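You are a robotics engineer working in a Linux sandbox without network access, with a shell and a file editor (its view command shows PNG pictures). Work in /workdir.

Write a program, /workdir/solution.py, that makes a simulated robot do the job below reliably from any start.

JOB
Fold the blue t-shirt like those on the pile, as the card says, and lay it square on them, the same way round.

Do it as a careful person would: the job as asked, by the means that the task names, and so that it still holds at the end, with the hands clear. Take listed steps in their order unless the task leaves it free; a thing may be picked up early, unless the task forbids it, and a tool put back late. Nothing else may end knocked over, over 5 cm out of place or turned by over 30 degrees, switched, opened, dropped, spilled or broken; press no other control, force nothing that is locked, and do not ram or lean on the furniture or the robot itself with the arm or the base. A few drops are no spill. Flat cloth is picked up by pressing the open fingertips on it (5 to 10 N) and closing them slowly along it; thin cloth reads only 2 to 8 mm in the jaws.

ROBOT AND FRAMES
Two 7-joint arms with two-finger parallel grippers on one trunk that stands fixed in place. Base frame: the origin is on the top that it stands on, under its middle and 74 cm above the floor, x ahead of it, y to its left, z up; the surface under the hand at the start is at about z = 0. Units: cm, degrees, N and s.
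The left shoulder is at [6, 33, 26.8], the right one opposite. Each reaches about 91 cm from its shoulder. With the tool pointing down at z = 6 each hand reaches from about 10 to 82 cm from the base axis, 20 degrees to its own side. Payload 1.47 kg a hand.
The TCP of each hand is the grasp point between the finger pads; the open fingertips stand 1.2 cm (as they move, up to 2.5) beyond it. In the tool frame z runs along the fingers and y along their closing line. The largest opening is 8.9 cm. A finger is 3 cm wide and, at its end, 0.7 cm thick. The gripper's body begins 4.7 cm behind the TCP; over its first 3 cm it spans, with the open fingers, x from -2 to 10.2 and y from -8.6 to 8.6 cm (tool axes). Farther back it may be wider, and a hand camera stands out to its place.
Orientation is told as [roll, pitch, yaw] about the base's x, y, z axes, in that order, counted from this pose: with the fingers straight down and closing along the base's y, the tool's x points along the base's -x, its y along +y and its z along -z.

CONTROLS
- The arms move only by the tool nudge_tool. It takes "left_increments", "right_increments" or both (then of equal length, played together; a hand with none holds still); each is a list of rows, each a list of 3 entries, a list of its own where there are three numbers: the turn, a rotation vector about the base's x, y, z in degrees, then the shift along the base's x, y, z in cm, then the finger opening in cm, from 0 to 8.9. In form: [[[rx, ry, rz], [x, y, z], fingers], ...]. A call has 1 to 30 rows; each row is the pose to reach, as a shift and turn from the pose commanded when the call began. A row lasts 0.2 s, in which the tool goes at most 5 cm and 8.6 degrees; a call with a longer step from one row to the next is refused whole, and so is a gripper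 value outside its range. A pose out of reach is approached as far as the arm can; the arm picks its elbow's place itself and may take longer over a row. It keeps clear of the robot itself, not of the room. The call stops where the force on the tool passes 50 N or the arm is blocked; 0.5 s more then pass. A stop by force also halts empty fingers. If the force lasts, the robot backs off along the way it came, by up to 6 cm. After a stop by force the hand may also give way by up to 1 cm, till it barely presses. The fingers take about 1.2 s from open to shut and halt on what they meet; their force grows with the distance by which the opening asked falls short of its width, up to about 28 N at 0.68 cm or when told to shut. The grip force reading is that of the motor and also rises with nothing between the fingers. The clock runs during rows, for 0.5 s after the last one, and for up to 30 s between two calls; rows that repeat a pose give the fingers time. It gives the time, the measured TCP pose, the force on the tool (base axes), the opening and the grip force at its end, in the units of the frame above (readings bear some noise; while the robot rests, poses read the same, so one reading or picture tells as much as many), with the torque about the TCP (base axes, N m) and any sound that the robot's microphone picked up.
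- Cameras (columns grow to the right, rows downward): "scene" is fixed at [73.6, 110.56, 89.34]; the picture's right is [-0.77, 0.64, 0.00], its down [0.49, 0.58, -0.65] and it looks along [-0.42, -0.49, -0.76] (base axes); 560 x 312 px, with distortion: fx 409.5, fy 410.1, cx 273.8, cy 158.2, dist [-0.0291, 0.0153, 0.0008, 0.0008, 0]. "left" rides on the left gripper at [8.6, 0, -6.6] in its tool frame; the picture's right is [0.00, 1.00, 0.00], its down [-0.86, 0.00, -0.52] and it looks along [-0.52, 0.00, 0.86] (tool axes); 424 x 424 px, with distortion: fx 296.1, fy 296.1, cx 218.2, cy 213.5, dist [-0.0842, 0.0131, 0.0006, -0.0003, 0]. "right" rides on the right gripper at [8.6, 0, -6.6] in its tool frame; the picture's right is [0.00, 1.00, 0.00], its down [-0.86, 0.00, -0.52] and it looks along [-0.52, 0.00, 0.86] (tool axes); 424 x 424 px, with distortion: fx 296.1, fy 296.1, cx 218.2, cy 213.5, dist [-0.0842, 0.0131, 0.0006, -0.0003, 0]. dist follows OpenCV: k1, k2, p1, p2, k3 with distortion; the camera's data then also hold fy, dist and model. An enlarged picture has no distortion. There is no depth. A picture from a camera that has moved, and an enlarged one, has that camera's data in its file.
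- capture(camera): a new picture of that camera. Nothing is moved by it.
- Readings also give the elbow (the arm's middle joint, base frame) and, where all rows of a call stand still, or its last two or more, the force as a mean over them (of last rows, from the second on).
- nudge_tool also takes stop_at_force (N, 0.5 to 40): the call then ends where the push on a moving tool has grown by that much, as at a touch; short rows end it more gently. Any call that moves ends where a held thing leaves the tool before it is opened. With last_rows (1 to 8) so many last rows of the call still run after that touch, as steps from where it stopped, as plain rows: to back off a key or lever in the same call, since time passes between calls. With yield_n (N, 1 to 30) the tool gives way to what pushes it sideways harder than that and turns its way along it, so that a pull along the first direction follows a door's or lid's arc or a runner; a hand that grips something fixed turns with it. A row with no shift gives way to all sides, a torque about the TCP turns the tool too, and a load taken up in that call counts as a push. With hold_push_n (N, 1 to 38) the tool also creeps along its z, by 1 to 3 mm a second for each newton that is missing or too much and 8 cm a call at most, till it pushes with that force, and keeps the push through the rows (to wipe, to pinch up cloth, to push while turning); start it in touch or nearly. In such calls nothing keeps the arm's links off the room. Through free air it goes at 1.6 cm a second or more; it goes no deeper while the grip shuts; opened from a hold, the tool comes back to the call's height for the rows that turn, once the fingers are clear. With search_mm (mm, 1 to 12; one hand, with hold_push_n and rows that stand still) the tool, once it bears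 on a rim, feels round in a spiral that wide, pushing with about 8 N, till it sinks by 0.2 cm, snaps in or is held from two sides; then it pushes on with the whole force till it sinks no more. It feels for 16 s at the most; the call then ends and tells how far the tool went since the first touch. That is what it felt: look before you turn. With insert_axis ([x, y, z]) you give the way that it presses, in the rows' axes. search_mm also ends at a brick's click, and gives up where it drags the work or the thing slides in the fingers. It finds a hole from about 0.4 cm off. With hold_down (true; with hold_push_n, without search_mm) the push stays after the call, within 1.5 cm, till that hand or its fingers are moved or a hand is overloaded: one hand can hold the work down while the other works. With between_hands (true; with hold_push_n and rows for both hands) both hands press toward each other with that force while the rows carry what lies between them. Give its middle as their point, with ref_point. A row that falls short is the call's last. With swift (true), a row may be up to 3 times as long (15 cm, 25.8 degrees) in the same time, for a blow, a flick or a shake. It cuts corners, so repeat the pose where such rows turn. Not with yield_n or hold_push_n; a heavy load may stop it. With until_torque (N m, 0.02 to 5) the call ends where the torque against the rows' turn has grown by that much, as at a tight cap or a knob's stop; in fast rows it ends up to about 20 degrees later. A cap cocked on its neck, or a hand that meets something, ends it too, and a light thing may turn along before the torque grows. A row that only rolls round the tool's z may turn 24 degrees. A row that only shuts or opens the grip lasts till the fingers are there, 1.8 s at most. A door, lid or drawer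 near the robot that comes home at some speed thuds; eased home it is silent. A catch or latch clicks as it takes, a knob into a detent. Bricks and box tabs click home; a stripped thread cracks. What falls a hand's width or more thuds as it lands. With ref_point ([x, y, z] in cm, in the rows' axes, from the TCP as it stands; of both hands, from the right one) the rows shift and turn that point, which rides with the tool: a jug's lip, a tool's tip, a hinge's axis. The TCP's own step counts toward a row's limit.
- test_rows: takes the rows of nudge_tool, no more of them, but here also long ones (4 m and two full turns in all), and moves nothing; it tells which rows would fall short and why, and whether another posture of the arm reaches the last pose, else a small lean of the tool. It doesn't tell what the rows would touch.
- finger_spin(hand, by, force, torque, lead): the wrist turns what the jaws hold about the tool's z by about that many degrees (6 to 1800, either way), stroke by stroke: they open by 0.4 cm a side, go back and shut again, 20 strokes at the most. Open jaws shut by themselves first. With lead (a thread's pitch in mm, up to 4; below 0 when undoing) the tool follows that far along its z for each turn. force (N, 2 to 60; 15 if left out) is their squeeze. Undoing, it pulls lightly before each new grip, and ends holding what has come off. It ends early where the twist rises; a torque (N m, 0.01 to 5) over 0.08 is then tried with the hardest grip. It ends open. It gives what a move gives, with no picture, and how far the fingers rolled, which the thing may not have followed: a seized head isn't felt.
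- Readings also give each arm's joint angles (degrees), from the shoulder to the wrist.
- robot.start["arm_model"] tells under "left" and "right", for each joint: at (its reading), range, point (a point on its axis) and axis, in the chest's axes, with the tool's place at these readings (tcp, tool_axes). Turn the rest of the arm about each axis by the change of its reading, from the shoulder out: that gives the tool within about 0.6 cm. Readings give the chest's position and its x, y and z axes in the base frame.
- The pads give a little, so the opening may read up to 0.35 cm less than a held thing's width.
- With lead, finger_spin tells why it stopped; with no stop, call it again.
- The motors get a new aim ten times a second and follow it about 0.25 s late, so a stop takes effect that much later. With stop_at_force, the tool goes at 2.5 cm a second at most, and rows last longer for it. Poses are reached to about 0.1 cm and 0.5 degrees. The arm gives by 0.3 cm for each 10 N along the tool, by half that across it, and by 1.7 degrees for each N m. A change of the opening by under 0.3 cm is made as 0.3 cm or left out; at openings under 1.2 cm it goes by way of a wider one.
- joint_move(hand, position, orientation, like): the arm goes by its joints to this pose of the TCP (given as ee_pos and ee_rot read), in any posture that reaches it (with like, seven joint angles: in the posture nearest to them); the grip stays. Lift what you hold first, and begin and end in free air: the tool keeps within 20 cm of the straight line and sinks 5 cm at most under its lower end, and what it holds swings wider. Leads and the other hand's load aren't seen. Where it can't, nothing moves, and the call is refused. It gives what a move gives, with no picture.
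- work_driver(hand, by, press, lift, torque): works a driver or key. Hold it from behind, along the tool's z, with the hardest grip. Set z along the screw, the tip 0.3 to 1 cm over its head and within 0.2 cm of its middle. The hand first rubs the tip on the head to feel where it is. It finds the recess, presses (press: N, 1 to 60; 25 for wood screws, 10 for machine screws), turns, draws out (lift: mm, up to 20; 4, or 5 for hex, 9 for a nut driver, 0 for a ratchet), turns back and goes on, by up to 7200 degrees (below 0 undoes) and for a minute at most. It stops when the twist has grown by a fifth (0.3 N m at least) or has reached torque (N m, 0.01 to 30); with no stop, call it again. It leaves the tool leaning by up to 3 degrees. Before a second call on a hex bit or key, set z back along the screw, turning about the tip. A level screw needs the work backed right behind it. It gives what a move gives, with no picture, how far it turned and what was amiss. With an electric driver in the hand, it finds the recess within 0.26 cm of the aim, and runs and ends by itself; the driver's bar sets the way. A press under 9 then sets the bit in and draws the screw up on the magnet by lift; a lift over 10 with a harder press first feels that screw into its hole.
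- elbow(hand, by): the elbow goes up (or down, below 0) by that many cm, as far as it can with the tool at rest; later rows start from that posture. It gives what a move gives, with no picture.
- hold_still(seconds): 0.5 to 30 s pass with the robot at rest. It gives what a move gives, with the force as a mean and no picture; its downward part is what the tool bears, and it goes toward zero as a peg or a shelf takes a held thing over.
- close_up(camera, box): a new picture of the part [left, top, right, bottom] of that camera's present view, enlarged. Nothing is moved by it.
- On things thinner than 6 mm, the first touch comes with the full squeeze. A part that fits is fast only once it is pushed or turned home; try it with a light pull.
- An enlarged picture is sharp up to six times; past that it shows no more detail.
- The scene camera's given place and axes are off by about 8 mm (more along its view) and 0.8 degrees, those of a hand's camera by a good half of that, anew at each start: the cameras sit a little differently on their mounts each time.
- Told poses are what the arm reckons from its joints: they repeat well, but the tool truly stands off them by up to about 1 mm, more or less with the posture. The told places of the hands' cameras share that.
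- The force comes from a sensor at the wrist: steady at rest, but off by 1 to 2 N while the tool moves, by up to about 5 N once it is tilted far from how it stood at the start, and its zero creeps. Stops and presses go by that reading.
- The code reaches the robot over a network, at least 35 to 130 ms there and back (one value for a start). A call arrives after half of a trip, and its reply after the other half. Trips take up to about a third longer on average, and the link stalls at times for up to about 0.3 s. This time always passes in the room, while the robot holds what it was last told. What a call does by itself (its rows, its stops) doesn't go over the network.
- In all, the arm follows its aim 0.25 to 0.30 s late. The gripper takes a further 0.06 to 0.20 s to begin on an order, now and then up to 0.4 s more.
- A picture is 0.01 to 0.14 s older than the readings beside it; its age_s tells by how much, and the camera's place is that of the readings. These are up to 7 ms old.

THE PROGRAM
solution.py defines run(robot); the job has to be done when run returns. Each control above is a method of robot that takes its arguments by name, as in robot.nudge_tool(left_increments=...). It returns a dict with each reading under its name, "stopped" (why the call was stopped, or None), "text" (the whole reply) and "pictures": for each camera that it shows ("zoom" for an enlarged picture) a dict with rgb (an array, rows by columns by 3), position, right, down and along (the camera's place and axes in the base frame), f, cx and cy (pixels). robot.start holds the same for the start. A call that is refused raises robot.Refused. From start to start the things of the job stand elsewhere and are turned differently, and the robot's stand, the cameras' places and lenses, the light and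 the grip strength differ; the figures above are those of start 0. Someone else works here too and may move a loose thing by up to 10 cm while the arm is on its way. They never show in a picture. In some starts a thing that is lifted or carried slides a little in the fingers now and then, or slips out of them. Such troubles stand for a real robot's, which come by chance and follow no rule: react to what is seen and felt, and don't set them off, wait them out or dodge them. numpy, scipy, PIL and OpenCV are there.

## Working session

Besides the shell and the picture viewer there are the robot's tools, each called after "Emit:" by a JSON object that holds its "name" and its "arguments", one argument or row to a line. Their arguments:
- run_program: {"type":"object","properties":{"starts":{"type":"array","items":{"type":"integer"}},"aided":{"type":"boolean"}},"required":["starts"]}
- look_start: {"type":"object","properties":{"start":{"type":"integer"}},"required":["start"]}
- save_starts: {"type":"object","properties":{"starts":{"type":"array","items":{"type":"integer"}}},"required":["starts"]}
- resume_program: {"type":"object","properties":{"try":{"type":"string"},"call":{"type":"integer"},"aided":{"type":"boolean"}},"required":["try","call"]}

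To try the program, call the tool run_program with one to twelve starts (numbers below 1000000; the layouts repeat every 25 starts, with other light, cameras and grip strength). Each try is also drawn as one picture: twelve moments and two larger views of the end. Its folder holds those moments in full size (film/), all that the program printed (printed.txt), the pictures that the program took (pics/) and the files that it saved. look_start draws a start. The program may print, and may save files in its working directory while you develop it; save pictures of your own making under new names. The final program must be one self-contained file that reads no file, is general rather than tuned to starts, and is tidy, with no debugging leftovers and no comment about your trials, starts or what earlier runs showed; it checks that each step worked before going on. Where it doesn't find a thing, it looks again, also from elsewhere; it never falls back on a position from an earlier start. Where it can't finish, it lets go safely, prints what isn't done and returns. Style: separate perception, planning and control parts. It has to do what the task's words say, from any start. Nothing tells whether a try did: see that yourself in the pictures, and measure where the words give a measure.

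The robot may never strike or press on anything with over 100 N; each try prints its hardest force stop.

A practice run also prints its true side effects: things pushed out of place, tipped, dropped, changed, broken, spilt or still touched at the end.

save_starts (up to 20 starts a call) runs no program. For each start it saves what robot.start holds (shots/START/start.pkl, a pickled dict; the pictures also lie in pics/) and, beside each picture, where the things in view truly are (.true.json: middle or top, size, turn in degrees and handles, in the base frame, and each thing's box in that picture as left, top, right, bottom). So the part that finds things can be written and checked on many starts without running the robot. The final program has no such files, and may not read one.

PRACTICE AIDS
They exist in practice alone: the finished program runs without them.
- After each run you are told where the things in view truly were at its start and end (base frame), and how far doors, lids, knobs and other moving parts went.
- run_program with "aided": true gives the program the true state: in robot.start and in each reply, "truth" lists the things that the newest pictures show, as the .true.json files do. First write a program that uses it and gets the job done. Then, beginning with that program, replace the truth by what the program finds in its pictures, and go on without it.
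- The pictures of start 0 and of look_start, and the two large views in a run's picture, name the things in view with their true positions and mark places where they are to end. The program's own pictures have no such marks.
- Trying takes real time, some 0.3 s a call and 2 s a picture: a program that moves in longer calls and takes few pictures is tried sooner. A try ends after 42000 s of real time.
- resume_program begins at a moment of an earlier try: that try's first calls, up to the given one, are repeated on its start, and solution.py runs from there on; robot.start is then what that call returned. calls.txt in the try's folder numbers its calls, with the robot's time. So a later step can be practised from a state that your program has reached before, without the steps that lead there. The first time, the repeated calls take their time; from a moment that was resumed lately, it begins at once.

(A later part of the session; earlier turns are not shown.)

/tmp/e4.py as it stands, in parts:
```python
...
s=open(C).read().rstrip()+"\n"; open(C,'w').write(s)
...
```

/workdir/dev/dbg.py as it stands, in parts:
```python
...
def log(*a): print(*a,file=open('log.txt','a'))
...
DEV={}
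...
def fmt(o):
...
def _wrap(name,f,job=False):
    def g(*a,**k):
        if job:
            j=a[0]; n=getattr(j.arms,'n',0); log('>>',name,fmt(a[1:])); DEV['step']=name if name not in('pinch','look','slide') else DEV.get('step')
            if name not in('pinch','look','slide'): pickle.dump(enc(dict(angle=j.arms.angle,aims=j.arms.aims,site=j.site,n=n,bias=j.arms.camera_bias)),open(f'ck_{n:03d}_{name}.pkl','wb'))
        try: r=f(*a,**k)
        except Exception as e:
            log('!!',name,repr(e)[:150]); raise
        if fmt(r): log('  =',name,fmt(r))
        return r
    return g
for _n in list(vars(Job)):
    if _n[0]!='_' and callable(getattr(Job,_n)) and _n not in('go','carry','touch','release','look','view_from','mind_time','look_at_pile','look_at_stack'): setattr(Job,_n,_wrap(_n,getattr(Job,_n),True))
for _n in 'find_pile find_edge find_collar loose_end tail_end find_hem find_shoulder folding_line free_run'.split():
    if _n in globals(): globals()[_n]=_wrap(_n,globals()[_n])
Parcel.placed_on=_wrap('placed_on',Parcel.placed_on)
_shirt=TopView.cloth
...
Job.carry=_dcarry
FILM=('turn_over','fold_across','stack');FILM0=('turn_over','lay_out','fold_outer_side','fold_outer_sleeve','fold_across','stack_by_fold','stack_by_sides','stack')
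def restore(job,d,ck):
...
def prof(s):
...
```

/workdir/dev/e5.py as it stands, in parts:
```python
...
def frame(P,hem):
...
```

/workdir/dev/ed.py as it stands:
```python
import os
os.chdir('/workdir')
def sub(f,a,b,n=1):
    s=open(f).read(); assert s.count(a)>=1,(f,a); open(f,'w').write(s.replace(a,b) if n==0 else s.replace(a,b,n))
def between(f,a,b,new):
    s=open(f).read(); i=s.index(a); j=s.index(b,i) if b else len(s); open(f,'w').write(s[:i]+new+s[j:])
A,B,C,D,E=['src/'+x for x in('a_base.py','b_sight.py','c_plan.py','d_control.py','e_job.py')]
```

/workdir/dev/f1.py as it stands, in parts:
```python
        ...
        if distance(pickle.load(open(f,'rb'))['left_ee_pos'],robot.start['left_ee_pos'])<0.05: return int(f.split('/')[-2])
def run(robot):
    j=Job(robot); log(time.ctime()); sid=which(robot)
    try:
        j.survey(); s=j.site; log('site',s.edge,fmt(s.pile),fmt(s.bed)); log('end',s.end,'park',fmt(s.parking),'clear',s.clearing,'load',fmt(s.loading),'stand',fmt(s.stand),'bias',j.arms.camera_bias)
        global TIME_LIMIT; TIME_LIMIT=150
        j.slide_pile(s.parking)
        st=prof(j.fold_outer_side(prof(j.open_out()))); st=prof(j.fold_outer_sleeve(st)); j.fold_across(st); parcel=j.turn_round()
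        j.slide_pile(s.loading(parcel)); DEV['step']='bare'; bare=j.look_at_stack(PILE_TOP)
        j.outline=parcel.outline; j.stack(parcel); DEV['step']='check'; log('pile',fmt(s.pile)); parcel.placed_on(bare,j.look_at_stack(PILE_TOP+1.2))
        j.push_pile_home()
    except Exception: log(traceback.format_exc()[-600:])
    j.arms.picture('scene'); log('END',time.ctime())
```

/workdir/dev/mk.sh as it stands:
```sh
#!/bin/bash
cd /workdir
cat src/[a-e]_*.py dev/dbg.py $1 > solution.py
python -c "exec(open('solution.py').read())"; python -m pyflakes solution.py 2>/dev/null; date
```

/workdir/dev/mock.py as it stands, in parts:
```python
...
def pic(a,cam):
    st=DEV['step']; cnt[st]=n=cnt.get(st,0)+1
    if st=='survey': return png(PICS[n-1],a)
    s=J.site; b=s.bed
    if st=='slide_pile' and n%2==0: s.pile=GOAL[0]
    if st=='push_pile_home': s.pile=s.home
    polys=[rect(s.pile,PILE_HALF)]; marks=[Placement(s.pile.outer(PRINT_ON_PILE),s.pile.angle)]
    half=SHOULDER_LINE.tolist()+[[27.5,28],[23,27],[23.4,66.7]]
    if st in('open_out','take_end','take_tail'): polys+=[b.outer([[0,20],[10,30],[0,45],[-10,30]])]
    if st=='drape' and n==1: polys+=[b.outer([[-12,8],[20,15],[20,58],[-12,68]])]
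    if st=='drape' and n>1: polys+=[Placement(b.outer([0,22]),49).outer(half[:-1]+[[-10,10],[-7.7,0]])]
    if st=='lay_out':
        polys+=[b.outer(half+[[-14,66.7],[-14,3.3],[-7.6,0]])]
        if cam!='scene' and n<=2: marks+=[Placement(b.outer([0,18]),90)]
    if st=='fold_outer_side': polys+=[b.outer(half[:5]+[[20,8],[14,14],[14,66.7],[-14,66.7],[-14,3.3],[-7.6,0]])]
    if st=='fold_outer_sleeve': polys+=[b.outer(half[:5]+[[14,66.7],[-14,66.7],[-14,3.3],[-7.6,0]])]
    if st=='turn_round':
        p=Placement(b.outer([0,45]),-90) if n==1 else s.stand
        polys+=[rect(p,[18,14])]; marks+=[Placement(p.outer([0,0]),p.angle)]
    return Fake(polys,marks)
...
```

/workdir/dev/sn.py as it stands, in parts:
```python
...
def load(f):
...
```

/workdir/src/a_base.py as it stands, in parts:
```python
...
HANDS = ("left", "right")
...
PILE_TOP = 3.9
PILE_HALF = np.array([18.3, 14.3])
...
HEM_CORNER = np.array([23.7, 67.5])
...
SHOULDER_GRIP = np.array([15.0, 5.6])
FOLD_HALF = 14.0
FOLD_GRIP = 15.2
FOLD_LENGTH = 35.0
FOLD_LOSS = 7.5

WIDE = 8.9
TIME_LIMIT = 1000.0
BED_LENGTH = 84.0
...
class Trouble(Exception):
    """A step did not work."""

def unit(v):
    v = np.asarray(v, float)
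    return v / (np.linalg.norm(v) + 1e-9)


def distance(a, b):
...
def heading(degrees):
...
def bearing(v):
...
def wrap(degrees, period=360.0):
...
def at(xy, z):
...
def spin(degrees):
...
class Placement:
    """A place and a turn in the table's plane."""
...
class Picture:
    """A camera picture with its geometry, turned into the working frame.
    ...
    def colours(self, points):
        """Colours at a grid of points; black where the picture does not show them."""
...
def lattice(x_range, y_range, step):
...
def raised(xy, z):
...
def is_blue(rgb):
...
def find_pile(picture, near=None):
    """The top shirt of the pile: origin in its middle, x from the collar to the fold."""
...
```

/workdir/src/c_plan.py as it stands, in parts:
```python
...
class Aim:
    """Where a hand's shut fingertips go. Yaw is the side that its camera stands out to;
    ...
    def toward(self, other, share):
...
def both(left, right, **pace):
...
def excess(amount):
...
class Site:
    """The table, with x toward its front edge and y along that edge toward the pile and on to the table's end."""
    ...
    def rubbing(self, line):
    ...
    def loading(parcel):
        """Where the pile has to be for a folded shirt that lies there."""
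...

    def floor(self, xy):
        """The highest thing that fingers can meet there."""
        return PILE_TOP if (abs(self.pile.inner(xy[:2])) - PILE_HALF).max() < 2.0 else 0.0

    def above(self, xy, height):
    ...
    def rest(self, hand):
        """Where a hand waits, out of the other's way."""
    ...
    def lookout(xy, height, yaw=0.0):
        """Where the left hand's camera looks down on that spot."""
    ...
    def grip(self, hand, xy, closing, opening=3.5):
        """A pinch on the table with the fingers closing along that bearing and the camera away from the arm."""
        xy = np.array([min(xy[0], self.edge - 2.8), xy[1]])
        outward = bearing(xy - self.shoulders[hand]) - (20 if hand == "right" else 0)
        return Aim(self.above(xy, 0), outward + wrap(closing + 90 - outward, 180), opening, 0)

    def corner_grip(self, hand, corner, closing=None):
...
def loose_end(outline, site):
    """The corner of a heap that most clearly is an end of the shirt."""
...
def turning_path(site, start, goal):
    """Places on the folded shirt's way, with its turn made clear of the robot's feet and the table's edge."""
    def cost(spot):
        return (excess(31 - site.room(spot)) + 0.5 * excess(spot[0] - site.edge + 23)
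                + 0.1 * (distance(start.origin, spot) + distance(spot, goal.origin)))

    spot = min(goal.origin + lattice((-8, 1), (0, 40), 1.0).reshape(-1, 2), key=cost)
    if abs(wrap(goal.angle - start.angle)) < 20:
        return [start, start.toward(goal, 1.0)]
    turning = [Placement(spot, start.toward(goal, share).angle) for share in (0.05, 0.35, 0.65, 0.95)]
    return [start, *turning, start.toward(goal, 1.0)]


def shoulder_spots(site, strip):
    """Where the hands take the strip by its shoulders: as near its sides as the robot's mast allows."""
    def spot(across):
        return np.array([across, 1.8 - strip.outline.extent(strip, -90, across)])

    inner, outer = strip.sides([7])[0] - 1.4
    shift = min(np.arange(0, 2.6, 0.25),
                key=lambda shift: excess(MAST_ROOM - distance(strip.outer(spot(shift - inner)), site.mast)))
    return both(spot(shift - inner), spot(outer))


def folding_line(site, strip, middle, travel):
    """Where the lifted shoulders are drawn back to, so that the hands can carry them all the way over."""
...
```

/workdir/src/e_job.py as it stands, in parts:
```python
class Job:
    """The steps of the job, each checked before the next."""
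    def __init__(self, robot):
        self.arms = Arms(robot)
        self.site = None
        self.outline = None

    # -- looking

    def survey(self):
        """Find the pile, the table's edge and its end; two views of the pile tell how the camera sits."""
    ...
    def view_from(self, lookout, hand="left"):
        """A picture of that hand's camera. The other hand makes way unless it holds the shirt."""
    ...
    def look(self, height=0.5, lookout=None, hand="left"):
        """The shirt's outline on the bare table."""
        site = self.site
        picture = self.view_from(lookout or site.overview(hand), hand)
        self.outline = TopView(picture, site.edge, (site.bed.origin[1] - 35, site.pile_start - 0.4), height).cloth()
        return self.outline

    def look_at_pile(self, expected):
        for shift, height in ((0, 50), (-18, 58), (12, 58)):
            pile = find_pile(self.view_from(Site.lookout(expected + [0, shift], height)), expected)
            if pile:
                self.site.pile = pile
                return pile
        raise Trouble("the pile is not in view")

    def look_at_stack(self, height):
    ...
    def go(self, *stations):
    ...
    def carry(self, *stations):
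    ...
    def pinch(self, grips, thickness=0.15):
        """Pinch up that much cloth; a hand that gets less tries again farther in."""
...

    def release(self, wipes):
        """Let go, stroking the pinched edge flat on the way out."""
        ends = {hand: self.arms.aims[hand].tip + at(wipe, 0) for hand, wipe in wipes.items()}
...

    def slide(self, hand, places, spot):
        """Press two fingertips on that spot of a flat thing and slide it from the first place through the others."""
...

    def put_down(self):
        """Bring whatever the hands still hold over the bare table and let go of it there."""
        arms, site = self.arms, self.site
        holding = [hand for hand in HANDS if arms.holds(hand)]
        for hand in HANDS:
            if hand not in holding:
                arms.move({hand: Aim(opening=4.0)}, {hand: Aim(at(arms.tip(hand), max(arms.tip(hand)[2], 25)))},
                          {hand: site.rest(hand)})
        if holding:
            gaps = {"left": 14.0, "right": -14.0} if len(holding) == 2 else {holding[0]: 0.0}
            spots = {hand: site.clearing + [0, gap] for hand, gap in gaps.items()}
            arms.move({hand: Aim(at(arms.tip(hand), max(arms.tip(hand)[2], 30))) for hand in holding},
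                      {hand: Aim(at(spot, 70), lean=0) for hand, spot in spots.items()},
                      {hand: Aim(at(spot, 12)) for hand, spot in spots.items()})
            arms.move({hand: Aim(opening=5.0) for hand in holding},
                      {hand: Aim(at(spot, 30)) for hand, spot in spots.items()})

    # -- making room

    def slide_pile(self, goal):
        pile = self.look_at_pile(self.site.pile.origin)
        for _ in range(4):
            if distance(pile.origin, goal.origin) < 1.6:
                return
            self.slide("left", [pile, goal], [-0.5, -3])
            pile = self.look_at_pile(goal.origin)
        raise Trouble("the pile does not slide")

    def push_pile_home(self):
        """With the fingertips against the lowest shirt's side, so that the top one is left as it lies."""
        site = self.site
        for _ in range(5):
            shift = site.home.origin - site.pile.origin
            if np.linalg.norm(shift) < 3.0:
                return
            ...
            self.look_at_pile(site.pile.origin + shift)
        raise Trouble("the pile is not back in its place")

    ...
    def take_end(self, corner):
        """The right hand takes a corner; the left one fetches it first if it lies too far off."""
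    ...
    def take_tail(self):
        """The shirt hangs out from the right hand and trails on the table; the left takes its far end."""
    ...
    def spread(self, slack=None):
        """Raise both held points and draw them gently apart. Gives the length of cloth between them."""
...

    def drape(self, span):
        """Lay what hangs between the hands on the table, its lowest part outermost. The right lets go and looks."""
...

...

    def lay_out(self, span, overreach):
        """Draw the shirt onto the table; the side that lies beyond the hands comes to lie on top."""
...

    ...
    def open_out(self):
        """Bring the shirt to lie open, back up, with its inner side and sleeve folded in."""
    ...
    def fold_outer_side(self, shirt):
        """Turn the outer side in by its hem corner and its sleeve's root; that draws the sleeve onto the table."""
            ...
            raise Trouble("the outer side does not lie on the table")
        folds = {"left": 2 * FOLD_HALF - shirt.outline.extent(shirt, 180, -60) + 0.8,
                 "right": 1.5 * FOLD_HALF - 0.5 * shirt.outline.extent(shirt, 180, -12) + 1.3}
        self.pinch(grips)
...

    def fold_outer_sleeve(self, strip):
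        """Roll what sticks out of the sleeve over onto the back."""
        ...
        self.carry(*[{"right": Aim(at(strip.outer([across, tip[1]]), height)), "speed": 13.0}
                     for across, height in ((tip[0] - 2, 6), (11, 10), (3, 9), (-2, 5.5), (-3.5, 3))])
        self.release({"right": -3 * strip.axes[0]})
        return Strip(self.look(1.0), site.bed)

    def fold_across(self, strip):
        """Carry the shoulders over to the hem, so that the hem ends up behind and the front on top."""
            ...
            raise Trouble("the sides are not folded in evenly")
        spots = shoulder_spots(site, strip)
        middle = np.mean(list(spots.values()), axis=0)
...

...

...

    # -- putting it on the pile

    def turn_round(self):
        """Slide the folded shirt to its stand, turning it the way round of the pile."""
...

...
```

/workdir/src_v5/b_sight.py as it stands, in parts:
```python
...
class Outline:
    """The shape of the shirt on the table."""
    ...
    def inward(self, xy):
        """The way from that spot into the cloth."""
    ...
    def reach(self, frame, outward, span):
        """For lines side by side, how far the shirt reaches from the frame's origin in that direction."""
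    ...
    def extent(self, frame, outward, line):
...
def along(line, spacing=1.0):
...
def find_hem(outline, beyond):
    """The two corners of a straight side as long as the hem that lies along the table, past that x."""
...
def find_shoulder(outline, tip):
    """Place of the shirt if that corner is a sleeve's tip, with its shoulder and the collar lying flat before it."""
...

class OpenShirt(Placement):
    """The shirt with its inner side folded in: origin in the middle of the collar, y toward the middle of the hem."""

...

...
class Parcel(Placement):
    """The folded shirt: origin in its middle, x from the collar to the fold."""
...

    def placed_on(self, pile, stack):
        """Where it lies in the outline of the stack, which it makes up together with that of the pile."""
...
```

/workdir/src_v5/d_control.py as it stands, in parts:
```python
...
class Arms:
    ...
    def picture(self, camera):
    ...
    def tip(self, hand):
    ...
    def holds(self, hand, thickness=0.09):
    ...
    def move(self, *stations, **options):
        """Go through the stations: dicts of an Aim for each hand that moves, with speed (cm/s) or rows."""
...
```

View /workdir/v/b.png

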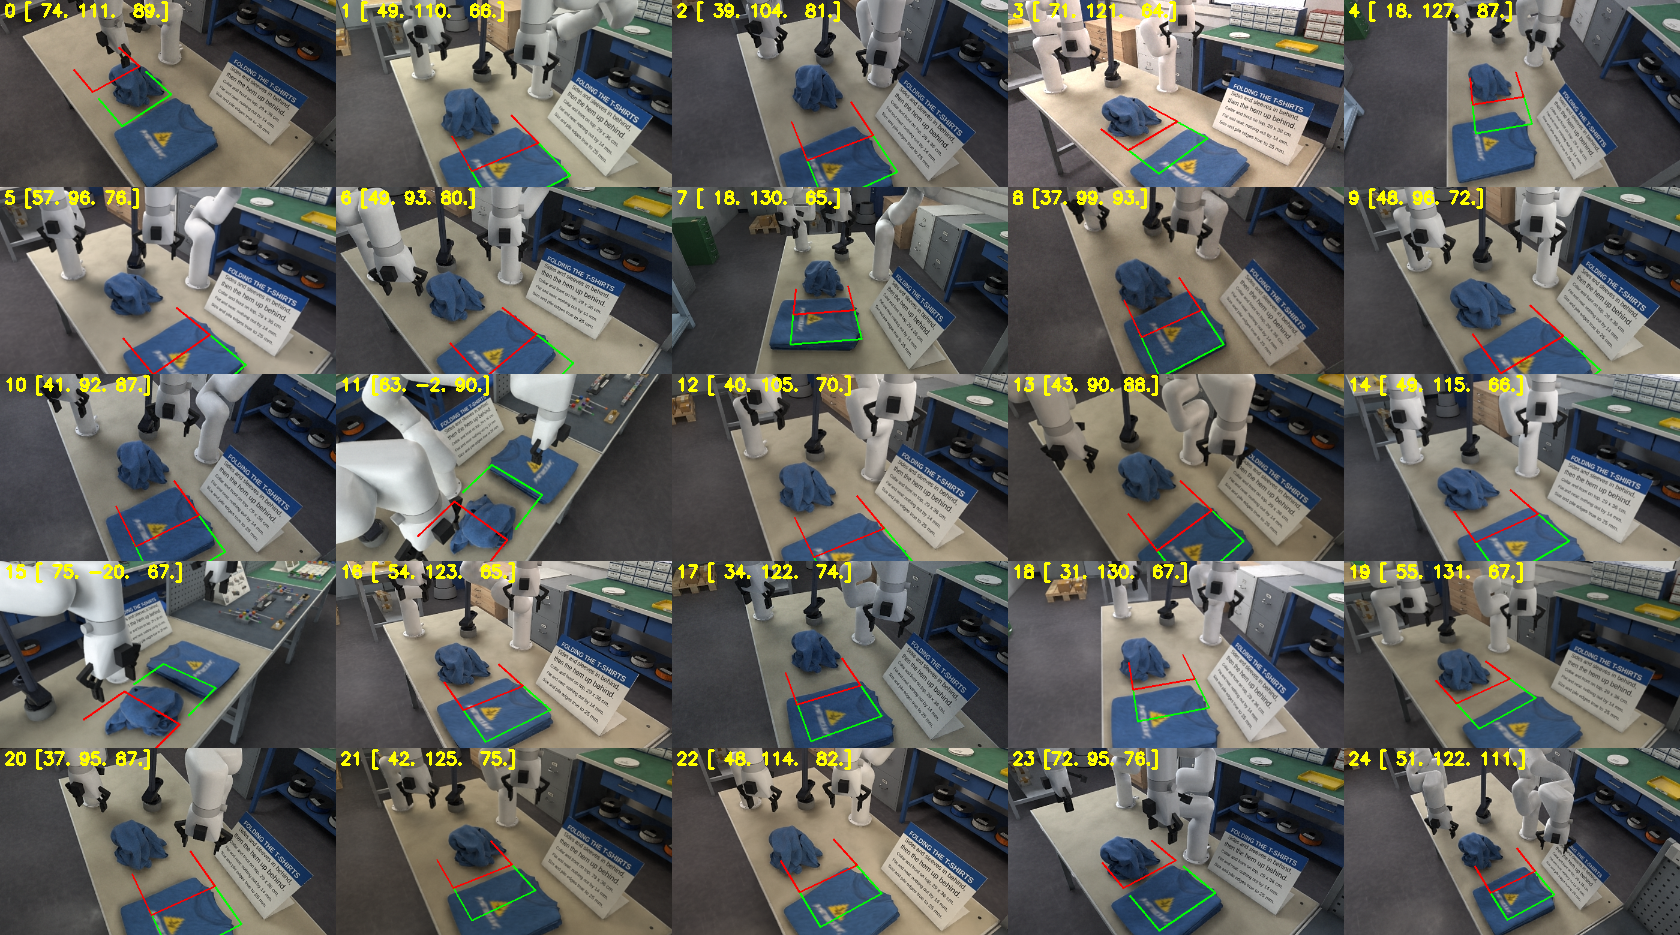

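```bash
cd /workdir; cat > /tmp/x.py <<'E'
from ed import *
sub(A,'''FOLD_HALF = 14.0
FOLD_GRIP = 15.2
FOLD_LENGTH = 35.0
''','''FOLD_HALF = 14.2
FOLD_GRIP = 15.4
FOLD_LENGTH = 35.2
''')
sub(A,'''
WIDE = 8.9''','''FOLDED_SIZE = np.array([36.0, 29.0])

WIDE = 8.9''')
sub(A,'''def unit(v):''','''class TimeUp(Exception):
    """The job has taken too long to try again."""


def unit(v):''')
sub(B,'''class OpenShirt(''','''def sideways_shift(before, after, strip, stretch):
    """How far that stretch of the strip has moved across between two pictures of a fixed camera; 0 if it is hidden."""
    grid = lattice((-24, 24), stretch, 0.2)
    half = len(grid) // 2

    def sides(picture):
        bare = ~ndimage.binary_closing(is_blue(picture.colours(raised(strip.outer(grid), 0.7))), np.ones((9, 1)))
        return 0.2 * np.array([-bare[half::-1].argmax(0), bare[half:].argmax(0)])

    first, second = sides(before), sides(after)
    inner, outer = second - first
    shown = (abs(outer - inner) < 2.2) & (abs(first[1] - first[0] - 2 * FOLD_HALF) < 4)
    return float(np.median((inner + outer)[shown]) / 2) if shown.mean() > 0.2 else 0.0


class OpenShirt(''')
sub(B,'''    def placed_on(''','''    def bulge(self):
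        """By how much any part sticks out beyond the general line of its side."""
        reaches = [self.outline.reach(self, outward, (-half, half))[1]
                   for outward, half in ((0, 12), (90, 14), (-90, 14))]
        return max(np.percentile(reach, 96) - np.median(reach) for reach in reaches)

    def placed_on(''')
sub(C,'''        xy = np.array([min(xy[0], self.edge - 2.8), xy[1]])''','''        xy = np.array([min(xy[0], self.edge - 1.7 - abs(heading(closing)[0])), xy[1]])''')
sub(C,'''def shoulder_spots(''','''def next_push(site):
    """The side of the pile to push on, as the way from its middle to that side, and how far to move it."""
    pile = site.pile
    shift = pile.inner(site.home.origin)
    axis = int(abs(shift[1]) > min(3.0, abs(shift[0])))
    shift[1 - axis] = np.clip(shift[1 - axis], -0.15 * abs(shift[axis]), 0.15 * abs(shift[axis]))
    side = -np.sign(shift[axis]) * PILE_HALF[axis] * pile.axes[axis]
    shift = shift @ pile.axes
    if site.rubbing(pile.outer(-PILE_HALF) + np.array([[0, 0], shift])):
        shift[0] = max(shift[0], 0.0)
    return side, shift


def shoulder_spots(''')
sub(C,'''        return np.array([across, 1.8 - strip.outline.extent(strip, -90, across)])

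    inner, outer = strip.sides([7])[0] - 1.4
''','''        return np.array([across, 1.9 - strip.outline.extent(strip, -90, across)])

    inner, outer = strip.sides([7])[0] - [1.9, 1.6]
''')
sub(E,'''        self.outline = None
''','''        self.outline = None
        self.pile_under_top = Placement([0, 0], 0)
''')
sub(E,'''            pile = find_pile(self.view_from(Site.lookout(expected + [0, shift], height)), expected)
            if pile:
                self.site.pile = pile
                return pile
''','''            top = find_pile(self.view_from(Site.lookout(expected + [0, shift], height)), expected)
            if top:
                self.site.pile = Placement(top.outer(self.pile_under_top.origin), top.angle + self.pile_under_top.angle)
                return self.site.pile
''')
between(E,'        for _ in range(5):\n            shift = site.home','        raise Trouble("the pile is not back','''        for _ in range(6):
            if distance(site.pile.origin, site.home.origin) < 2.8:
                return
            side, shift = next_push(site)
            behind = unit(side)
            start = site.pile.origin + side + 4.7 * behind
            end = start - 4 * behind + shift
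            self.go({"left": Aim(at(start, 16), 45 + wrap(bearing(side) - 45, 180), WIDE, 15 * behind)},
                    {"left": Aim(at(start, -0.5)), "speed": 12.0}, {"left": Aim(at(end, -0.5)), "speed": 8.0},
                    {"left": Aim(at(end + 3 * behind, 0))}, {"left": Aim(at(end + 3 * behind, 14))})
            self.look_at_pile(site.pile.origin + shift)
''')
sub(E,'''            spots = {hand: site.clearing + [0, gap] for hand, gap in gaps.items()}
''','''            free = site.clearing if site.pile_start > site.clearing[1] + 20 else site.stand.origin
            spots = {hand: free + [-2, gap] for hand, gap in gaps.items()}
''')
between(E,'    def drape(','    def lay_out(','''    def drape(self, span, slack):
        """Lay what hangs between the hands on the table, its lowest part outermost and that much of its top in folds.

        The right hand lets go and looks."""
        site = self.site
        right = np.array([site.edge - 34, site.bed.origin[1] + 5])
        left = right + [0, span - 1.5]
        back = [0.4 * excess(slack - 30), 0]
        self.carry(both(Aim(at(left + [24, 0], 44)), Aim(at(right + [24, 0], 44))),
                   both(Aim(at(left, slack)), Aim(at(right, slack)), speed=16),
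                   both(Aim(site.above(left + back, 5)), Aim(at(right + back, 3))))
        self.release({"right": (0, -2)})
        return self.look(hand="right")

    def take_by_side(self):
        """From a corner in the right hand, regrip till it has a shoulder and the left the very corner of the hem.

        Under both sleeves hangs the whole hem. Under a sleeve and the opposite hem corner hangs the other
        sleeve, with its shoulder and the collar."""
        site = self.site
        self.take_tail()
        hem = None
        for _ in range(6):
            span = self.spread()
            diagonal = bool(hem) or span > 76.5
            outline = self.drape(span, 29 if diagonal else 37)
            corners = outline.corners()
            lowest = max(corners, key=lambda corner: corner.origin[0] - 0.1 * corner.width)
            dropped = min(corners, key=lambda corner: corner.origin[1])
            shirt = diagonal and find_shoulder(outline, lowest.origin)
            if shirt:
                self.pinch({"right": Aim(at(shirt.outer(SHOULDER_GRIP), 0), shirt.angle + 90, 3.5, 0)})
                return self.spread()
            hem = find_hem(outline, site.edge - 24) if span > 52 else None
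            if not hem and span > 60 and lowest.origin[1] < dropped.origin[1] + span / 2:
                self.pinch({"right": site.corner_grip("right", lowest)})
                continue
            self.release({"left": (0, 0)})
            if hem or span > 60:
                left = site.corner_grip("left", hem[1], 90) if hem else site.corner_grip("left", lowest)
                self.pinch(both(left, site.corner_grip("right", dropped)))
            else:
                self.take_end(lowest)
                self.take_tail()
        raise Trouble("the shirt does not come untangled")

''')
sub(E,'''shirt.outline.extent(shirt, 180, -60) + 0.8,''','''shirt.outline.extent(shirt, 180, -60) + 1.4,''')
sub(E,'''shirt.outline.extent(shirt, 180, -12) + 1.3}''','''shirt.outline.extent(shirt, 180, -12) + 1.5}''')
sub(E,'''(3, 9), (-2, 5.5), (-3.5, 3))])
        self.release({"right": -3 * strip.axes[0]})''','''(3, 9), (-2.5, 5.5), (-4.0, 3))])
        self.release({"right": -4.5 * strip.axes[0]})''')
between(E,'        spots = shoulder_spots(site, strip)','    # -- putting it on','''        flat = arms.picture("scene")
        self.pinch({hand: Aim(at(strip.outer(spot), 0), strip.angle, 3.8, 0)
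                    for hand, spot in shoulder_spots(site, strip).items()}, 0.25)
        start = Placement((arms.tip("left") + arms.tip("right"))[:2] / 2, strip.angle)
        across, down = strip.inner(start.origin)
        travel = 2 * (FOLD_LENGTH - down) - FOLD_LOSS
        line = folding_line(site, strip, start.origin, travel)
        self.carry(*drawing_back(start, line, self.held_spots(start)))

        trailing = strip.inner(line.origin)[1] + np.array([34, 47])
        middle = np.diff(strip.sides(np.arange(*trailing, 2))).mean() / 2
        drift = sideways_shift(flat, arms.picture("scene"), strip, trailing)
        line = Placement(line.origin, bearing(strip.outer([across + middle + drift - 0.3, trailing.mean()]) - line.origin) - 90)
        self.carry(*carrying_over(line, self.held_spots(line), travel))
        self.release({hand: 5 * line.axes[1] for hand in HANDS})

        parcel = Parcel(self.look(1.5))
        if abs(parcel.size - FOLDED_SIZE).max() > 2.0 or parcel.bulge() > 1.4:
            raise Trouble("the shirt is not folded to size")
        return parcel

''')
sub(E,'''        site = self.site
        widths = strip''','''        arms, site = self.arms, self.site
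        widths = strip''')
sub(E,'''    def release(self''','''    def held_spots(self, frame):
        return {hand: frame.inner(self.arms.tip(hand)[:2]) for hand in HANDS}

    def release(self''')
open(C,'a').write('''

def two_handed(frame, spots, height, lean, speed):
    """Both hands at their spots in that frame, leaning along its y."""
    return {**{hand: Aim(at(frame.outer(spot), height), frame.angle, lean=lean * frame.axes[1])
               for hand, spot in spots.items()}, "speed": speed}


def drawing_back(start, line, spots):
    """The shoulders are raised, drawn taut and taken back to the folding line."""
    taut = {hand: spot * [1.03, 1] for hand, spot in spots.items()}
    return [two_handed(start, taut, 5, 10, 12), two_handed(start.toward(line, 0.1), taut, 15, 45, 12),
            two_handed(line, taut, 17, 45, 12)]


def carrying_over(line, spots, travel):
    """The shoulders go over to the hem, so high that the half that lies on the table is not dragged along."""
    def held(gone, height, lean, speed):
        turned = {hand: spot * [1, 1 - 2 * gone / travel] + [0, gone] for hand, spot in spots.items()}
        return two_handed(line, turned, height, lean, speed)

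    return [held(12, 17, 65, 18), held(travel - 26, 17.5, 35, 18), held(travel - 8.5, 18.5, 25, 18), {"rows": 2},
            held(travel - 2.5, 10, 25, 12), held(travel, 2, 25, 12)]


def towing(parcel, pile, spots):
    """The held side is raised so high that little of the shirt rubs on the pile, and is laid on the pile's far side."""
    def short_of_pile(back):
        return Placement(pile.outer([0, -back]), pile.angle)

    places = ((parcel, 8), (parcel.toward(pile, 0.25), 17), (parcel.toward(pile, 0.55), 19),
              (short_of_pile(7.5), 18), (short_of_pile(3.5), 11), (short_of_pile(1.7), PILE_TOP + 2.2))
    return [two_handed(frame, spots, height, 8, 13) for frame, height in places]
''')
between(E,'    def turn_round(',None,'''    def turn_round(self, parcel):
        """Slide the folded shirt to its stand, turning it the way round of the pile."""
        stand = self.site.stand
        for _ in range(4):
            self.slide("right", turning_path(self.site, parcel, stand), [3, -2])
            parcel = Parcel(self.look(1.5, Site.lookout(stand.origin, 48)))
            if abs(wrap(stand.angle - parcel.angle)) < 7 and distance(stand.origin, parcel.origin) < 2.5:
                return parcel
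        raise Trouble("the folded shirt did not turn")

    def stack(self, parcel):
        """Tow the folded shirt up onto the pile by both ends of the side next to it, with all layers in the grip."""
        pile = self.site.pile
        hem = 2 * parcel.size[0] - HEM_CORNER[1] + 2
        lengthwise = {"left": hem + 3.0 - parcel.size[0] / 2, "right": parcel.size[0] / 2 - 2.6}
        spots = {hand: np.array([x, parcel.outline.extent(parcel, 90, -x) - 1.9]) for hand, x in lengthwise.items()}
        self.pinch({hand: Aim(at(parcel.outer(spot), 0.8), parcel.angle, 4.5, 8 * parcel.axes[1])
                    for hand, spot in spots.items()}, 0.65)
        self.carry(*towing(parcel, pile, self.held_spots(parcel)))
        self.release({hand: 1.5 * pile.axes[1] for hand in HANDS})

    def check_stack(self, parcel, bare_pile):
        pile = self.site.pile
        stack = self.look_at_stack(PILE_TOP + 1.0)
        place = parcel.placed_on(bare_pile, stack)
        signs = np.array([[1, 1], [1, -1], [-1, -1], [-1, 1]])
        misses = pile.inner(place.outer(signs * parcel.size / 2)) - signs * FOLDED_SIZE / 2
        if max(abs(misses).max(), (abs(pile.inner(stack.rim)) - FOLDED_SIZE / 2).max()) > 2.4:
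            raise Trouble("the shirt does not lie square on the pile")
        top = self.look_at_pile(pile.origin)
        self.pile_under_top = Placement(top.inner(pile.origin), pile.angle - top.angle)
        self.site.pile = pile

    # -- the whole job

    def attempt(self):
        site = self.site
        self.slide_pile(site.parking)
        strip = self.fold_outer_sleeve(self.fold_outer_side(self.open_out()))
        parcel = self.turn_round(self.fold_across(strip))
        self.slide_pile(site.loading(parcel))
        bare_pile = self.look_at_stack(PILE_TOP)
        self.stack(parcel)
        self.check_stack(parcel, bare_pile)

    def mind_time(self):
        if self.arms.state["clock"] > TIME_LIMIT:
            raise TimeUp("time is up")
''')
sub(E,'''        for _ in range(6):
            span = self.spread()''','''        for _ in range(6):
            self.mind_time()
            span = self.spread()''')
sub(C,'''for share in (0.05, 0.35, 0.65, 0.95)]
    return [start, *turning, start.toward(goal, 1.0)]''','''for share in (0.05, 0.35, 0.7, 1.04)]
    return [start, *turning, Placement(goal.origin, turning[-1].angle)]''')
open('dev/f1.py','w').write('''def run(robot):
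    j=Job(robot); log(time.ctime())
    try:
        j.survey(); s=j.site; log('site',s.edge,fmt(s.pile),fmt(s.bed)); log('end',s.end,'park',fmt(s.parking),'clear',s.clearing,'stand',fmt(s.stand),'bias',j.arms.camera_bias)
        global TIME_LIMIT; TIME_LIMIT=200
        j.attempt()
        j.push_pile_home()
    except Exception: log(traceback.format_exc()[-600:])
    j.arms.picture('scene'); log('END',time.ctime())
''')
sub('dev/dbg.py',"'look_at_pile','look_at_stack')","'look_at_pile','look_at_stack','held_spots')")
sub('dev/dbg.py',"folding_line free_run","folding_line free_run sideways_shift next_push")
sub('dev/dbg.py',"Parcel.placed_on=","Parcel.bulge=_wrap('bulge',Parcel.bulge)\nParcel.placed_on=")
sub('dev/dbg.py',"        if fmt(r): log('  =',name,fmt(r))\n","        if fmt(r): log('  =',name,fmt(r))\n        if name in('open_out','fold_outer_side','fold_outer_sleeve'): prof(r)\n")
sub('dev/dbg.py',"FILM=('turn_over','fold_across','stack')","FILM=('stack',)")
sub('dev/mock.py',"if st=='turn_round':","if st in('turn_round','fold_across'):")
sub('dev/mock.py',"if n==1 else s.stand","if st=='fold_across' else s.stand")
sub('dev/mock.py',"0.62","0.82")
E
cd dev; PYTHONPATH=. python /tmp/x.py; cd ..; dev/mk.sh dev/f1.py; for s in 13 23; do python dev/mock.py $s; grep -v "^#" /tmp/mock/log.txt | tail -22 | cut -c1-160; done
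cat > /tmp/t.py <<'E'
import sys,glob,json,types
exec(''.join(open('/workdir/src/'+f).read() for f in('a_base.py','b_sight.py','c_plan.py')))
np.set_printoptions(precision=1,suppress=True,linewidth=200)
def png(f,ang):
    d=json.load(open(f[:-4]+'.json')); d['rgb']=cv2.imread(f)[...,::-1]; return Picture(d,spin(-ang))
for f,st in(('028_start21/pics/136_scene.png',Placement([11.7,7.9],.3)),('028_start10/pics/138_scene.png',Placement([19.2,3.9],.5))):
    P=png('/workdir/runs/'+f,-45); grid=lattice((-24,24),(28,50),.2); half=120
    bare = ~ndimage.binary_closing(is_blue(P.colours(raised(st.outer(grid), 0.7))), np.ones((9, 1)))
    print(0.2*np.array([-bare[half::-1].argmax(0), bare[half:].argmax(0)])[:,::6])
def outl(f):
    z=np.load(f); v=types.SimpleNamespace(rgb=z['rgb'].astype(np.float32),STEP=0.25); h,w=v.rgb.shape[:2]
    v.xy=lattice((0,h*.25),(0,w*.25),.25)+z['o']; return Outline(v,z['mask'])
for f in sorted(glob.glob('/workdir/runs/02[68]*/top_*turn_round.npz')):
    p=Parcel(outl(f)); print(f[14:],p.size,p.angle,p.bulge(),p.mark.origin,p.mark.angle)
for r,pile in(('028_start10',Placement([24.9,44.6],-1)),('028_start21',Placement([17.2,52.3],2.4))):
  for n in('bare','check'):
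    o=outl(glob.glob(f'/workdir/runs/{r}/top_*{n}.npz')[0]); q=pile.inner(o.rim); print(r,n,q.min(0),q.max(0))
E
python /tmp/t.py
```

```text
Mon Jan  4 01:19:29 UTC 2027
>> fold_across (<[11.5  7.3] 0.2 >)
>> pinch (l:Aim([-0.9 11.9  0. ] y0) r:Aim([23.1 11.8  0. ] y0) 0.2)
  = folding_line <[11.1  5.9] -0.2 >
  = sideways_shift 0.0
  = bulge 0.0
  = fold_across <[11.4 52.3] -90.0 [35.8 27.8]>
>> turn_round (<[11.4 52.3] -90.0 [35.8 27.8]>)
>> slide (right (<[11.4 52.3] -90.0 [35.8 27.8]> <[13.8 40. ] -85.2 > <[13.8 40. ] -56.4 > <[13.8 40. ] -22.8 > <[13.8 40. ] 9.8 > <[18.8 15. ] 9.8 >) (3 -2))
  = turn_round <[18.8 15. ] 6.0 [36. 28.]>
>> slide_pile (<[15.1 50.3] 6.0 >)
  = find_pile <[15.1 91.9] -0.0 >
>> slide (left (<[15.1 91.9] -0.0 > <[15.1 50.3] 6.0 >) (-0.5 -3))
  = find_pile <[15.1 50.3] 6.1 >
>> stack (<[18.8 15. ] 6.0 [36. 28.]>)
>> pinch (l:Aim([ 9.  26.   0.8] y6) r:Aim([32.8 28.5  0.8] y6) 0.7)
>> check_stack (<[18.8 15. ] 6.0 [36. 28.]> )
  = placed_on <[15.3 50.2] 6.0 >
  = find_pile <[15.1 50.3] 6.2 >
>> push_pile_home ()
  = next_push ([  1.5 -14.2] [-2.4 15.6])
  = find_pile <[12.7 65.9] 5.5 >
END Mon Jan  4 01:19:31 2027
>> fold_across (<[ 30.5 -13.9] 0.2 >)
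>> pinch (l:Aim([18.1 -9.3  0. ] y0) r:Aim([42.1 -9.3  0. ] y0) 0.2)
  = folding_line <[ 30.2 -23.3] -0.1 >
  = sideways_shift 0.0
  = bulge 0.2
  = fold_across <[30.3 31.1] -89.5 [36.  27.9]>
>> turn_round (<[30.3 31.1] -89.5 [36.  27.9]>)
>> slide (right (<[30.3 31.1] -89.5 [36.  27.9]> <[32.8 14. ] -84.9 > <[32.8 14. ] -57.1 > <[32.8 14. ] -24.8 > <[32.8 14. ] 6.7 > <[ 37.8 -20. ] 6.7 >) (3 -2))
  = turn_round <[ 37.8 -20. ] 3.2 [36. 28.]>
>> slide_pile (<[35.8 15.4] 3.2 >)
  = find_pile <[35.9 73.7] -0.0 >
>> slide (left (<[35.9 73.7] -0.0 > <[35.8 15.4] 3.2 >) (-0.5 -3))
  = find_pile <[35.8 15.4] 3.3 >
>> stack (<[ 37.8 -20. ] 3.2 [36. 28.]>)
>> pinch (l:Aim([28.7 -8.4  0.8] y3) r:Aim([52.5 -7.1  0.8] y3) 0.7)
>> check_stack (<[ 37.8 -20. ] 3.2 [36. 28.]> )
  = placed_on <[36.  15.3] 3.2 >
  = find_pile <[35.8 15.4] 3.4 >
>> push_pile_home ()
  = next_push ([  0.8 -14.3] [-1.2 32.3])
  = find_pile <[34.6 47.7] 4.1 >
END Mon Jan  4 01:19:34 2027
[[-14.  -14.  -14.2 -14.4 -14.4 -14.4 -14.6 -14.8 -15.  -15.  -15.2 -15.4 -15.4 -15.6 -15.8 -16.  -16.2 -16.2 -16.2]
 [ 14.   13.8  13.8  13.8  13.8  13.6  13.6  13.6  13.4  13.4  13.4  13.2  13.   13.   12.8  12.6  12.6  12.6  12.4]]
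[[-13.8 -13.8 -13.8 -14.  -14.  -14.  -14.  -14.2 -14.2 -14.4 -14.4 -14.6 -14.8 -14.8 -15.  -15.4 -15.4 -14.    0. ]
 [ 13.2  13.2  13.2  13.   13.   12.8  12.6  12.6  12.4  12.4  12.2  12.2  12.   12.   11.8  11.8  11.8  11.6   0. ]]
026_start13/top_111_turn_round.npz [37.7 32.1] -93.0179209757823 0.5 [0.9 0.5] 7.0
026_start13/top_118_turn_round.npz [37.1 32.8] -0.7428343166729645 0.75 [0.5 0.5] 5.0
028_start10/top_113_turn_round.npz [35.3 29.6] -88.1074381079315 0.75 [0.6 1. ] -5.0
028_start10/top_123_turn_round.npz [35.6 29.6] -1.652866342287096 0.5500000000000007 [0.5 0.8] -3.0
028_start21/top_112_turn_round.npz [35.9 29.4] -86.88429132722497 0.5 [ 1.  -0.5] -3.0
028_start21/top_121_turn_round.npz [35.9 29.7] 0.5209818556084282 0.25 [ 1.  -0.4] -2.0
028_start21/top_127_turn_round.npz [36.2 29.9] 2.1112412966927097 1.0 [ 1.1 -0.3] -1.5
028_start10 bare [-17.2 -14.2] [18.1 13.8]
028_start10 check [-17.3 -18.4] [20.9 14.8]
028_start21 bare [-17.1 -14. ] [17.6 13.8]
028_start21 check [-17.6 -15.5] [19.  15.6]
```

```bash
cd /workdir; cat > /tmp/x.py <<'E'
from ed import *
sub(E,'np.array([34, 47])','np.array([37, 50])')
sub(A,'TIME_LIMIT = 1000.0','ATTEMPTS = 8\nTIME_LIMIT = 1300.0')
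sub(E,'''        self.pile_under_top = Placement([0, 0], 0)
''','''        self.on_pile = False
        self.pile_under_top = Placement([0, 0], 0)
''')
sub(E,'''        self.carry(*towing(''','''        self.on_pile = True
        self.carry(*towing(''')
between(E,'    def put_down(','    # -- making room','''    def put_down(self):
        """Lay whatever the hands still hold on the bare table, and take them away."""
        arms, site = self.arms, self.site
        holding = [hand for hand in HANDS if arms.holds(hand)]
        if len(holding) == 2:
            middle = at(site.free_spot(), 40)
            arms.move({hand: Aim(at(arms.tip(hand), 40)) for hand in HANDS},
                      both(Aim(middle + [0, 16, 0], lean=0), Aim(middle - [0, 16, 0], lean=0)))
        for hand in HANDS:
            if hand not in holding[:1]:
                self.withdraw(hand)
        for hand in holding[:1]:
            spot = site.free_spot()
            arms.move({hand: Aim(at(arms.tip(hand), 62), lean=0)}, {hand: Aim(at(spot - [0, 6], 72))}, {"rows": 3},
                      {hand: Aim(at(spot + [0, 12], 6))})
            self.withdraw(hand)

    def withdraw(self, hand):
        tip = self.arms.tip(hand)
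        self.arms.move({hand: Aim(at(tip, max(tip[2], self.site.floor(tip) + 1)), opening=4.0)},
                       {hand: Aim(at(tip, max(tip[2], 25)))}, {hand: self.site.rest(hand)})

    def take_off_pile(self):
        """Lift a shirt that lies badly off the pile: by what hangs over most, or else by its chest."""
        site = self.site
        self.outline = self.look_at_stack(PILE_TOP)
        overhang = (abs(site.pile.inner(self.outline.rim)) - PILE_HALF).max(1)
        spot = self.outline.rim[overhang.argmax()]
        spot = spot + 2 * self.outline.inward(spot) if overhang.max() > 8 else site.pile.outer([-12, 0])
        self.pinch({"left": site.grip("left", spot, site.pile.angle + 90, 4.5)})
        self.put_down()
        self.on_pile = False

''')
sub(C,'''    def floor(self''','''    def free_spot(self):
        """Where there is room to put the shirt down."""
        return np.array([self.edge - 21, min(self.clearing[1] - 5, self.pile_start - 19)])

    def floor(self''')
between(E,'    def mind_time',None,'''    def mind_time(self):
        if self.arms.state["clock"] > TIME_LIMIT:
            raise TimeUp("time is up")

    def fold_and_stack(self):
        """Whenever a step fails, the shirt is put down and opened out anew."""
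        for count in range(ATTEMPTS):
            self.mind_time()
            try:
                if count:
                    self.start_over()
                return self.attempt()
            except Trouble as trouble:
                print(f"Attempt {count + 1} failed: {trouble}.")
        raise Trouble("no attempt worked")

    def start_over(self):
        self.on_pile &= not any(self.arms.holds(hand) for hand in HANDS)
        self.put_down()
        if self.on_pile:
            self.take_off_pile()

    def tidy_up(self):
        """Let go of everything, bring the pile back to its place and take the hands away."""
        if any(self.arms.holds(hand) for hand in HANDS):
            self.start_over()
        try:
            if self.on_pile:
                self.push_pile_home()
            else:
                self.slide_pile(self.site.home)
        except Trouble as trouble:
            print(f"Not done: the pile is not back in its place ({trouble}).")
        for hand in HANDS:
            self.withdraw(hand)


def run(robot):
    job = Job(robot)
    try:
        job.survey()
        job.fold_and_stack()
    except (Trouble, TimeUp) as reason:
        print(f"Not done: the shirt does not lie neatly folded on the pile ({reason}).")
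    if job.site:
        job.tidy_up()
''')
sub(E,'raise Trouble("the pile is not back in its place")','raise Trouble("pushing does not get it there")')
open('dev/f1.py','w').write('''ATTEMPTS=1; TIME_LIMIT=200
_run=run
_survey=Job.survey
def _s(j):
    _survey(j); s=j.site; log('site',s.edge,fmt(s.pile),fmt(s.bed)); log('end',s.end,'park',fmt(s.parking),'clear',s.clearing,'stand',fmt(s.stand),'bias',j.arms.camera_bias)
Job.survey=_s
def run(robot):
    log(time.ctime())
    try: _run(robot)
    except Exception: log(traceback.format_exc()[-900:])
    DEV['arms'].picture('scene'); log('END',time.ctime())
''')
sub('dev/dbg.py',"'held_spots')","'held_spots','withdraw')")
E
cd dev; PYTHONPATH=. python /tmp/x.py; cd ..; dev/mk.sh dev/f1.py; for s in 13 ; do python dev/mock.py $s; tail -12 /tmp/mock/log.txt | cut -c1-160; done
```

```text
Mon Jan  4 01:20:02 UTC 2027
  = find_pile <[15.1 50.3] 6.2 >
>> tidy_up ()
>> push_pile_home ()
  = next_push ([  1.5 -14.2] [-2.4 15.6])
#128 nudge real 0 t=348.0 | l [16.  39.  -0.5] F[0. 0. 0.] o8.9 q[-48, -28, 25, 124, 12, 81, 152] 
#129 nudge real 0 t=351.2 | l [14.6 48.  14. ] F[0. 0. 0.] o8.9 q[-48, -28, 25, 124, 12, 81, 152] 
#130 nudge real 0 t=355.8 | l [12.7 65.9 50. ] F[0. 0. 0.] o8.9 q[-48, -28, 25, 124, 12, 81, 152] | r [ 58.7 -14.9  35. ] F[0. 0. 0.] o8.9 q[26, 5, 11, 95, -1, 
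#131 joint real 0 t=355.8 | l [12.7 65.9 50. ] F[0. 0. 0.] o8.9 q[-48, -28, 25, 124, 12, 81, 152] 
  = find_pile <[12.7 65.9] 5.5 >
#132 nudge real 0 t=358.6 | l [ 2.7 69.5 46. ] F[0. 0. 0.] o8.9 q[-48, -28, 25, 124, 12, 81, 152] 
#133 nudge real 0 t=359.8 | r [ 58.7 -14.9  35. ] F[0. 0. 0.] o8.9 q[26, 5, 11, 95, -1, 79, -141] 
END Mon Jan  4 01:20:04 2027
```

```bash
cd /workdir; cat > /tmp/x.py <<'E'
from ed import *
sub(E,'''        site = self.site
        self.outline = self.look_at_stack(PILE_TOP)''','''        site = self.site
        self.on_pile = False
        self.outline = self.look_at_stack(PILE_TOP)''')
sub(E,'''        self.put_down()
        self.on_pile = False
''','''        self.put_down()
''')
sub(E,'''        for hand in holding[:1]:
''','''        for hand in holding[:1]:
            self.on_pile = False
''')
between(E,'    def start_over','def run(','''    def start_over(self):
        self.put_down()
        if self.on_pile:
            self.take_off_pile()

    def tidy_up(self):
        """Let go of everything, bring the pile back to its place and take the hands away."""
        if any(self.arms.holds(hand) for hand in HANDS):
            self.put_down()
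        try:
            if self.on_pile:
                self.push_pile_home()
            else:
                self.slide_pile(self.site.home)
        finally:
            for hand in HANDS:
                self.withdraw(hand)


''')
sub(E,'''    if job.site:
        job.tidy_up()
''','''    try:
        if job.site:
            job.tidy_up()
    except Trouble as reason:
        print(f"Not done: the pile may not be back in its place ({reason}).")
''')
sub(E,'''        site = self.site
        heap = self.look().points.mean(0)
        self.take_end(loose_end(self.look(0.5, Site.lookout([site.edge - 22, heap[1]], 44)), site))
''','''        self.take_end(loose_end(self.look_at_heap(), self.site))
''')
sub(E,'''    def look_at_pile(''','''    def look_at_heap(self):
        """A near view of the shirt, wherever it lies on the table. If no hand sees it there, it may be on the pile."""
        for hand in HANDS:
            try:
                heap = self.look(hand=hand).points.mean(0)
            except Trouble:
                continue
            return self.look(0.5, Site.lookout([self.site.edge - 22, heap[1]], 46))
        self.on_pile = True
        raise Trouble("the shirt is not in view")

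    def look_at_pile(''')
sub('dev/dbg.py',"'held_spots',","'held_spots','look_at_heap',")
E
cd dev; PYTHONPATH=. python /tmp/x.py; cd ..; dev/mk.sh dev/f1.py; for s in 13 ; do python dev/mock.py $s; tail -3 /tmp/mock/log.txt | cut -c1-160; done
```

```text
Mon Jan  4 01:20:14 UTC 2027
#132 nudge real 0 t=358.4 | l [ 2.7 69.5 46. ] F[0. 0. 0.] o8.9 q[-48, -28, 25, 124, 12, 81, 152] 
#133 nudge real 0 t=359.6 | r [ 58.7 -14.9  35. ] F[0. 0. 0.] o8.9 q[26, 5, 11, 95, -1, 79, -141] 
END Mon Jan  4 01:20:16 2027
```

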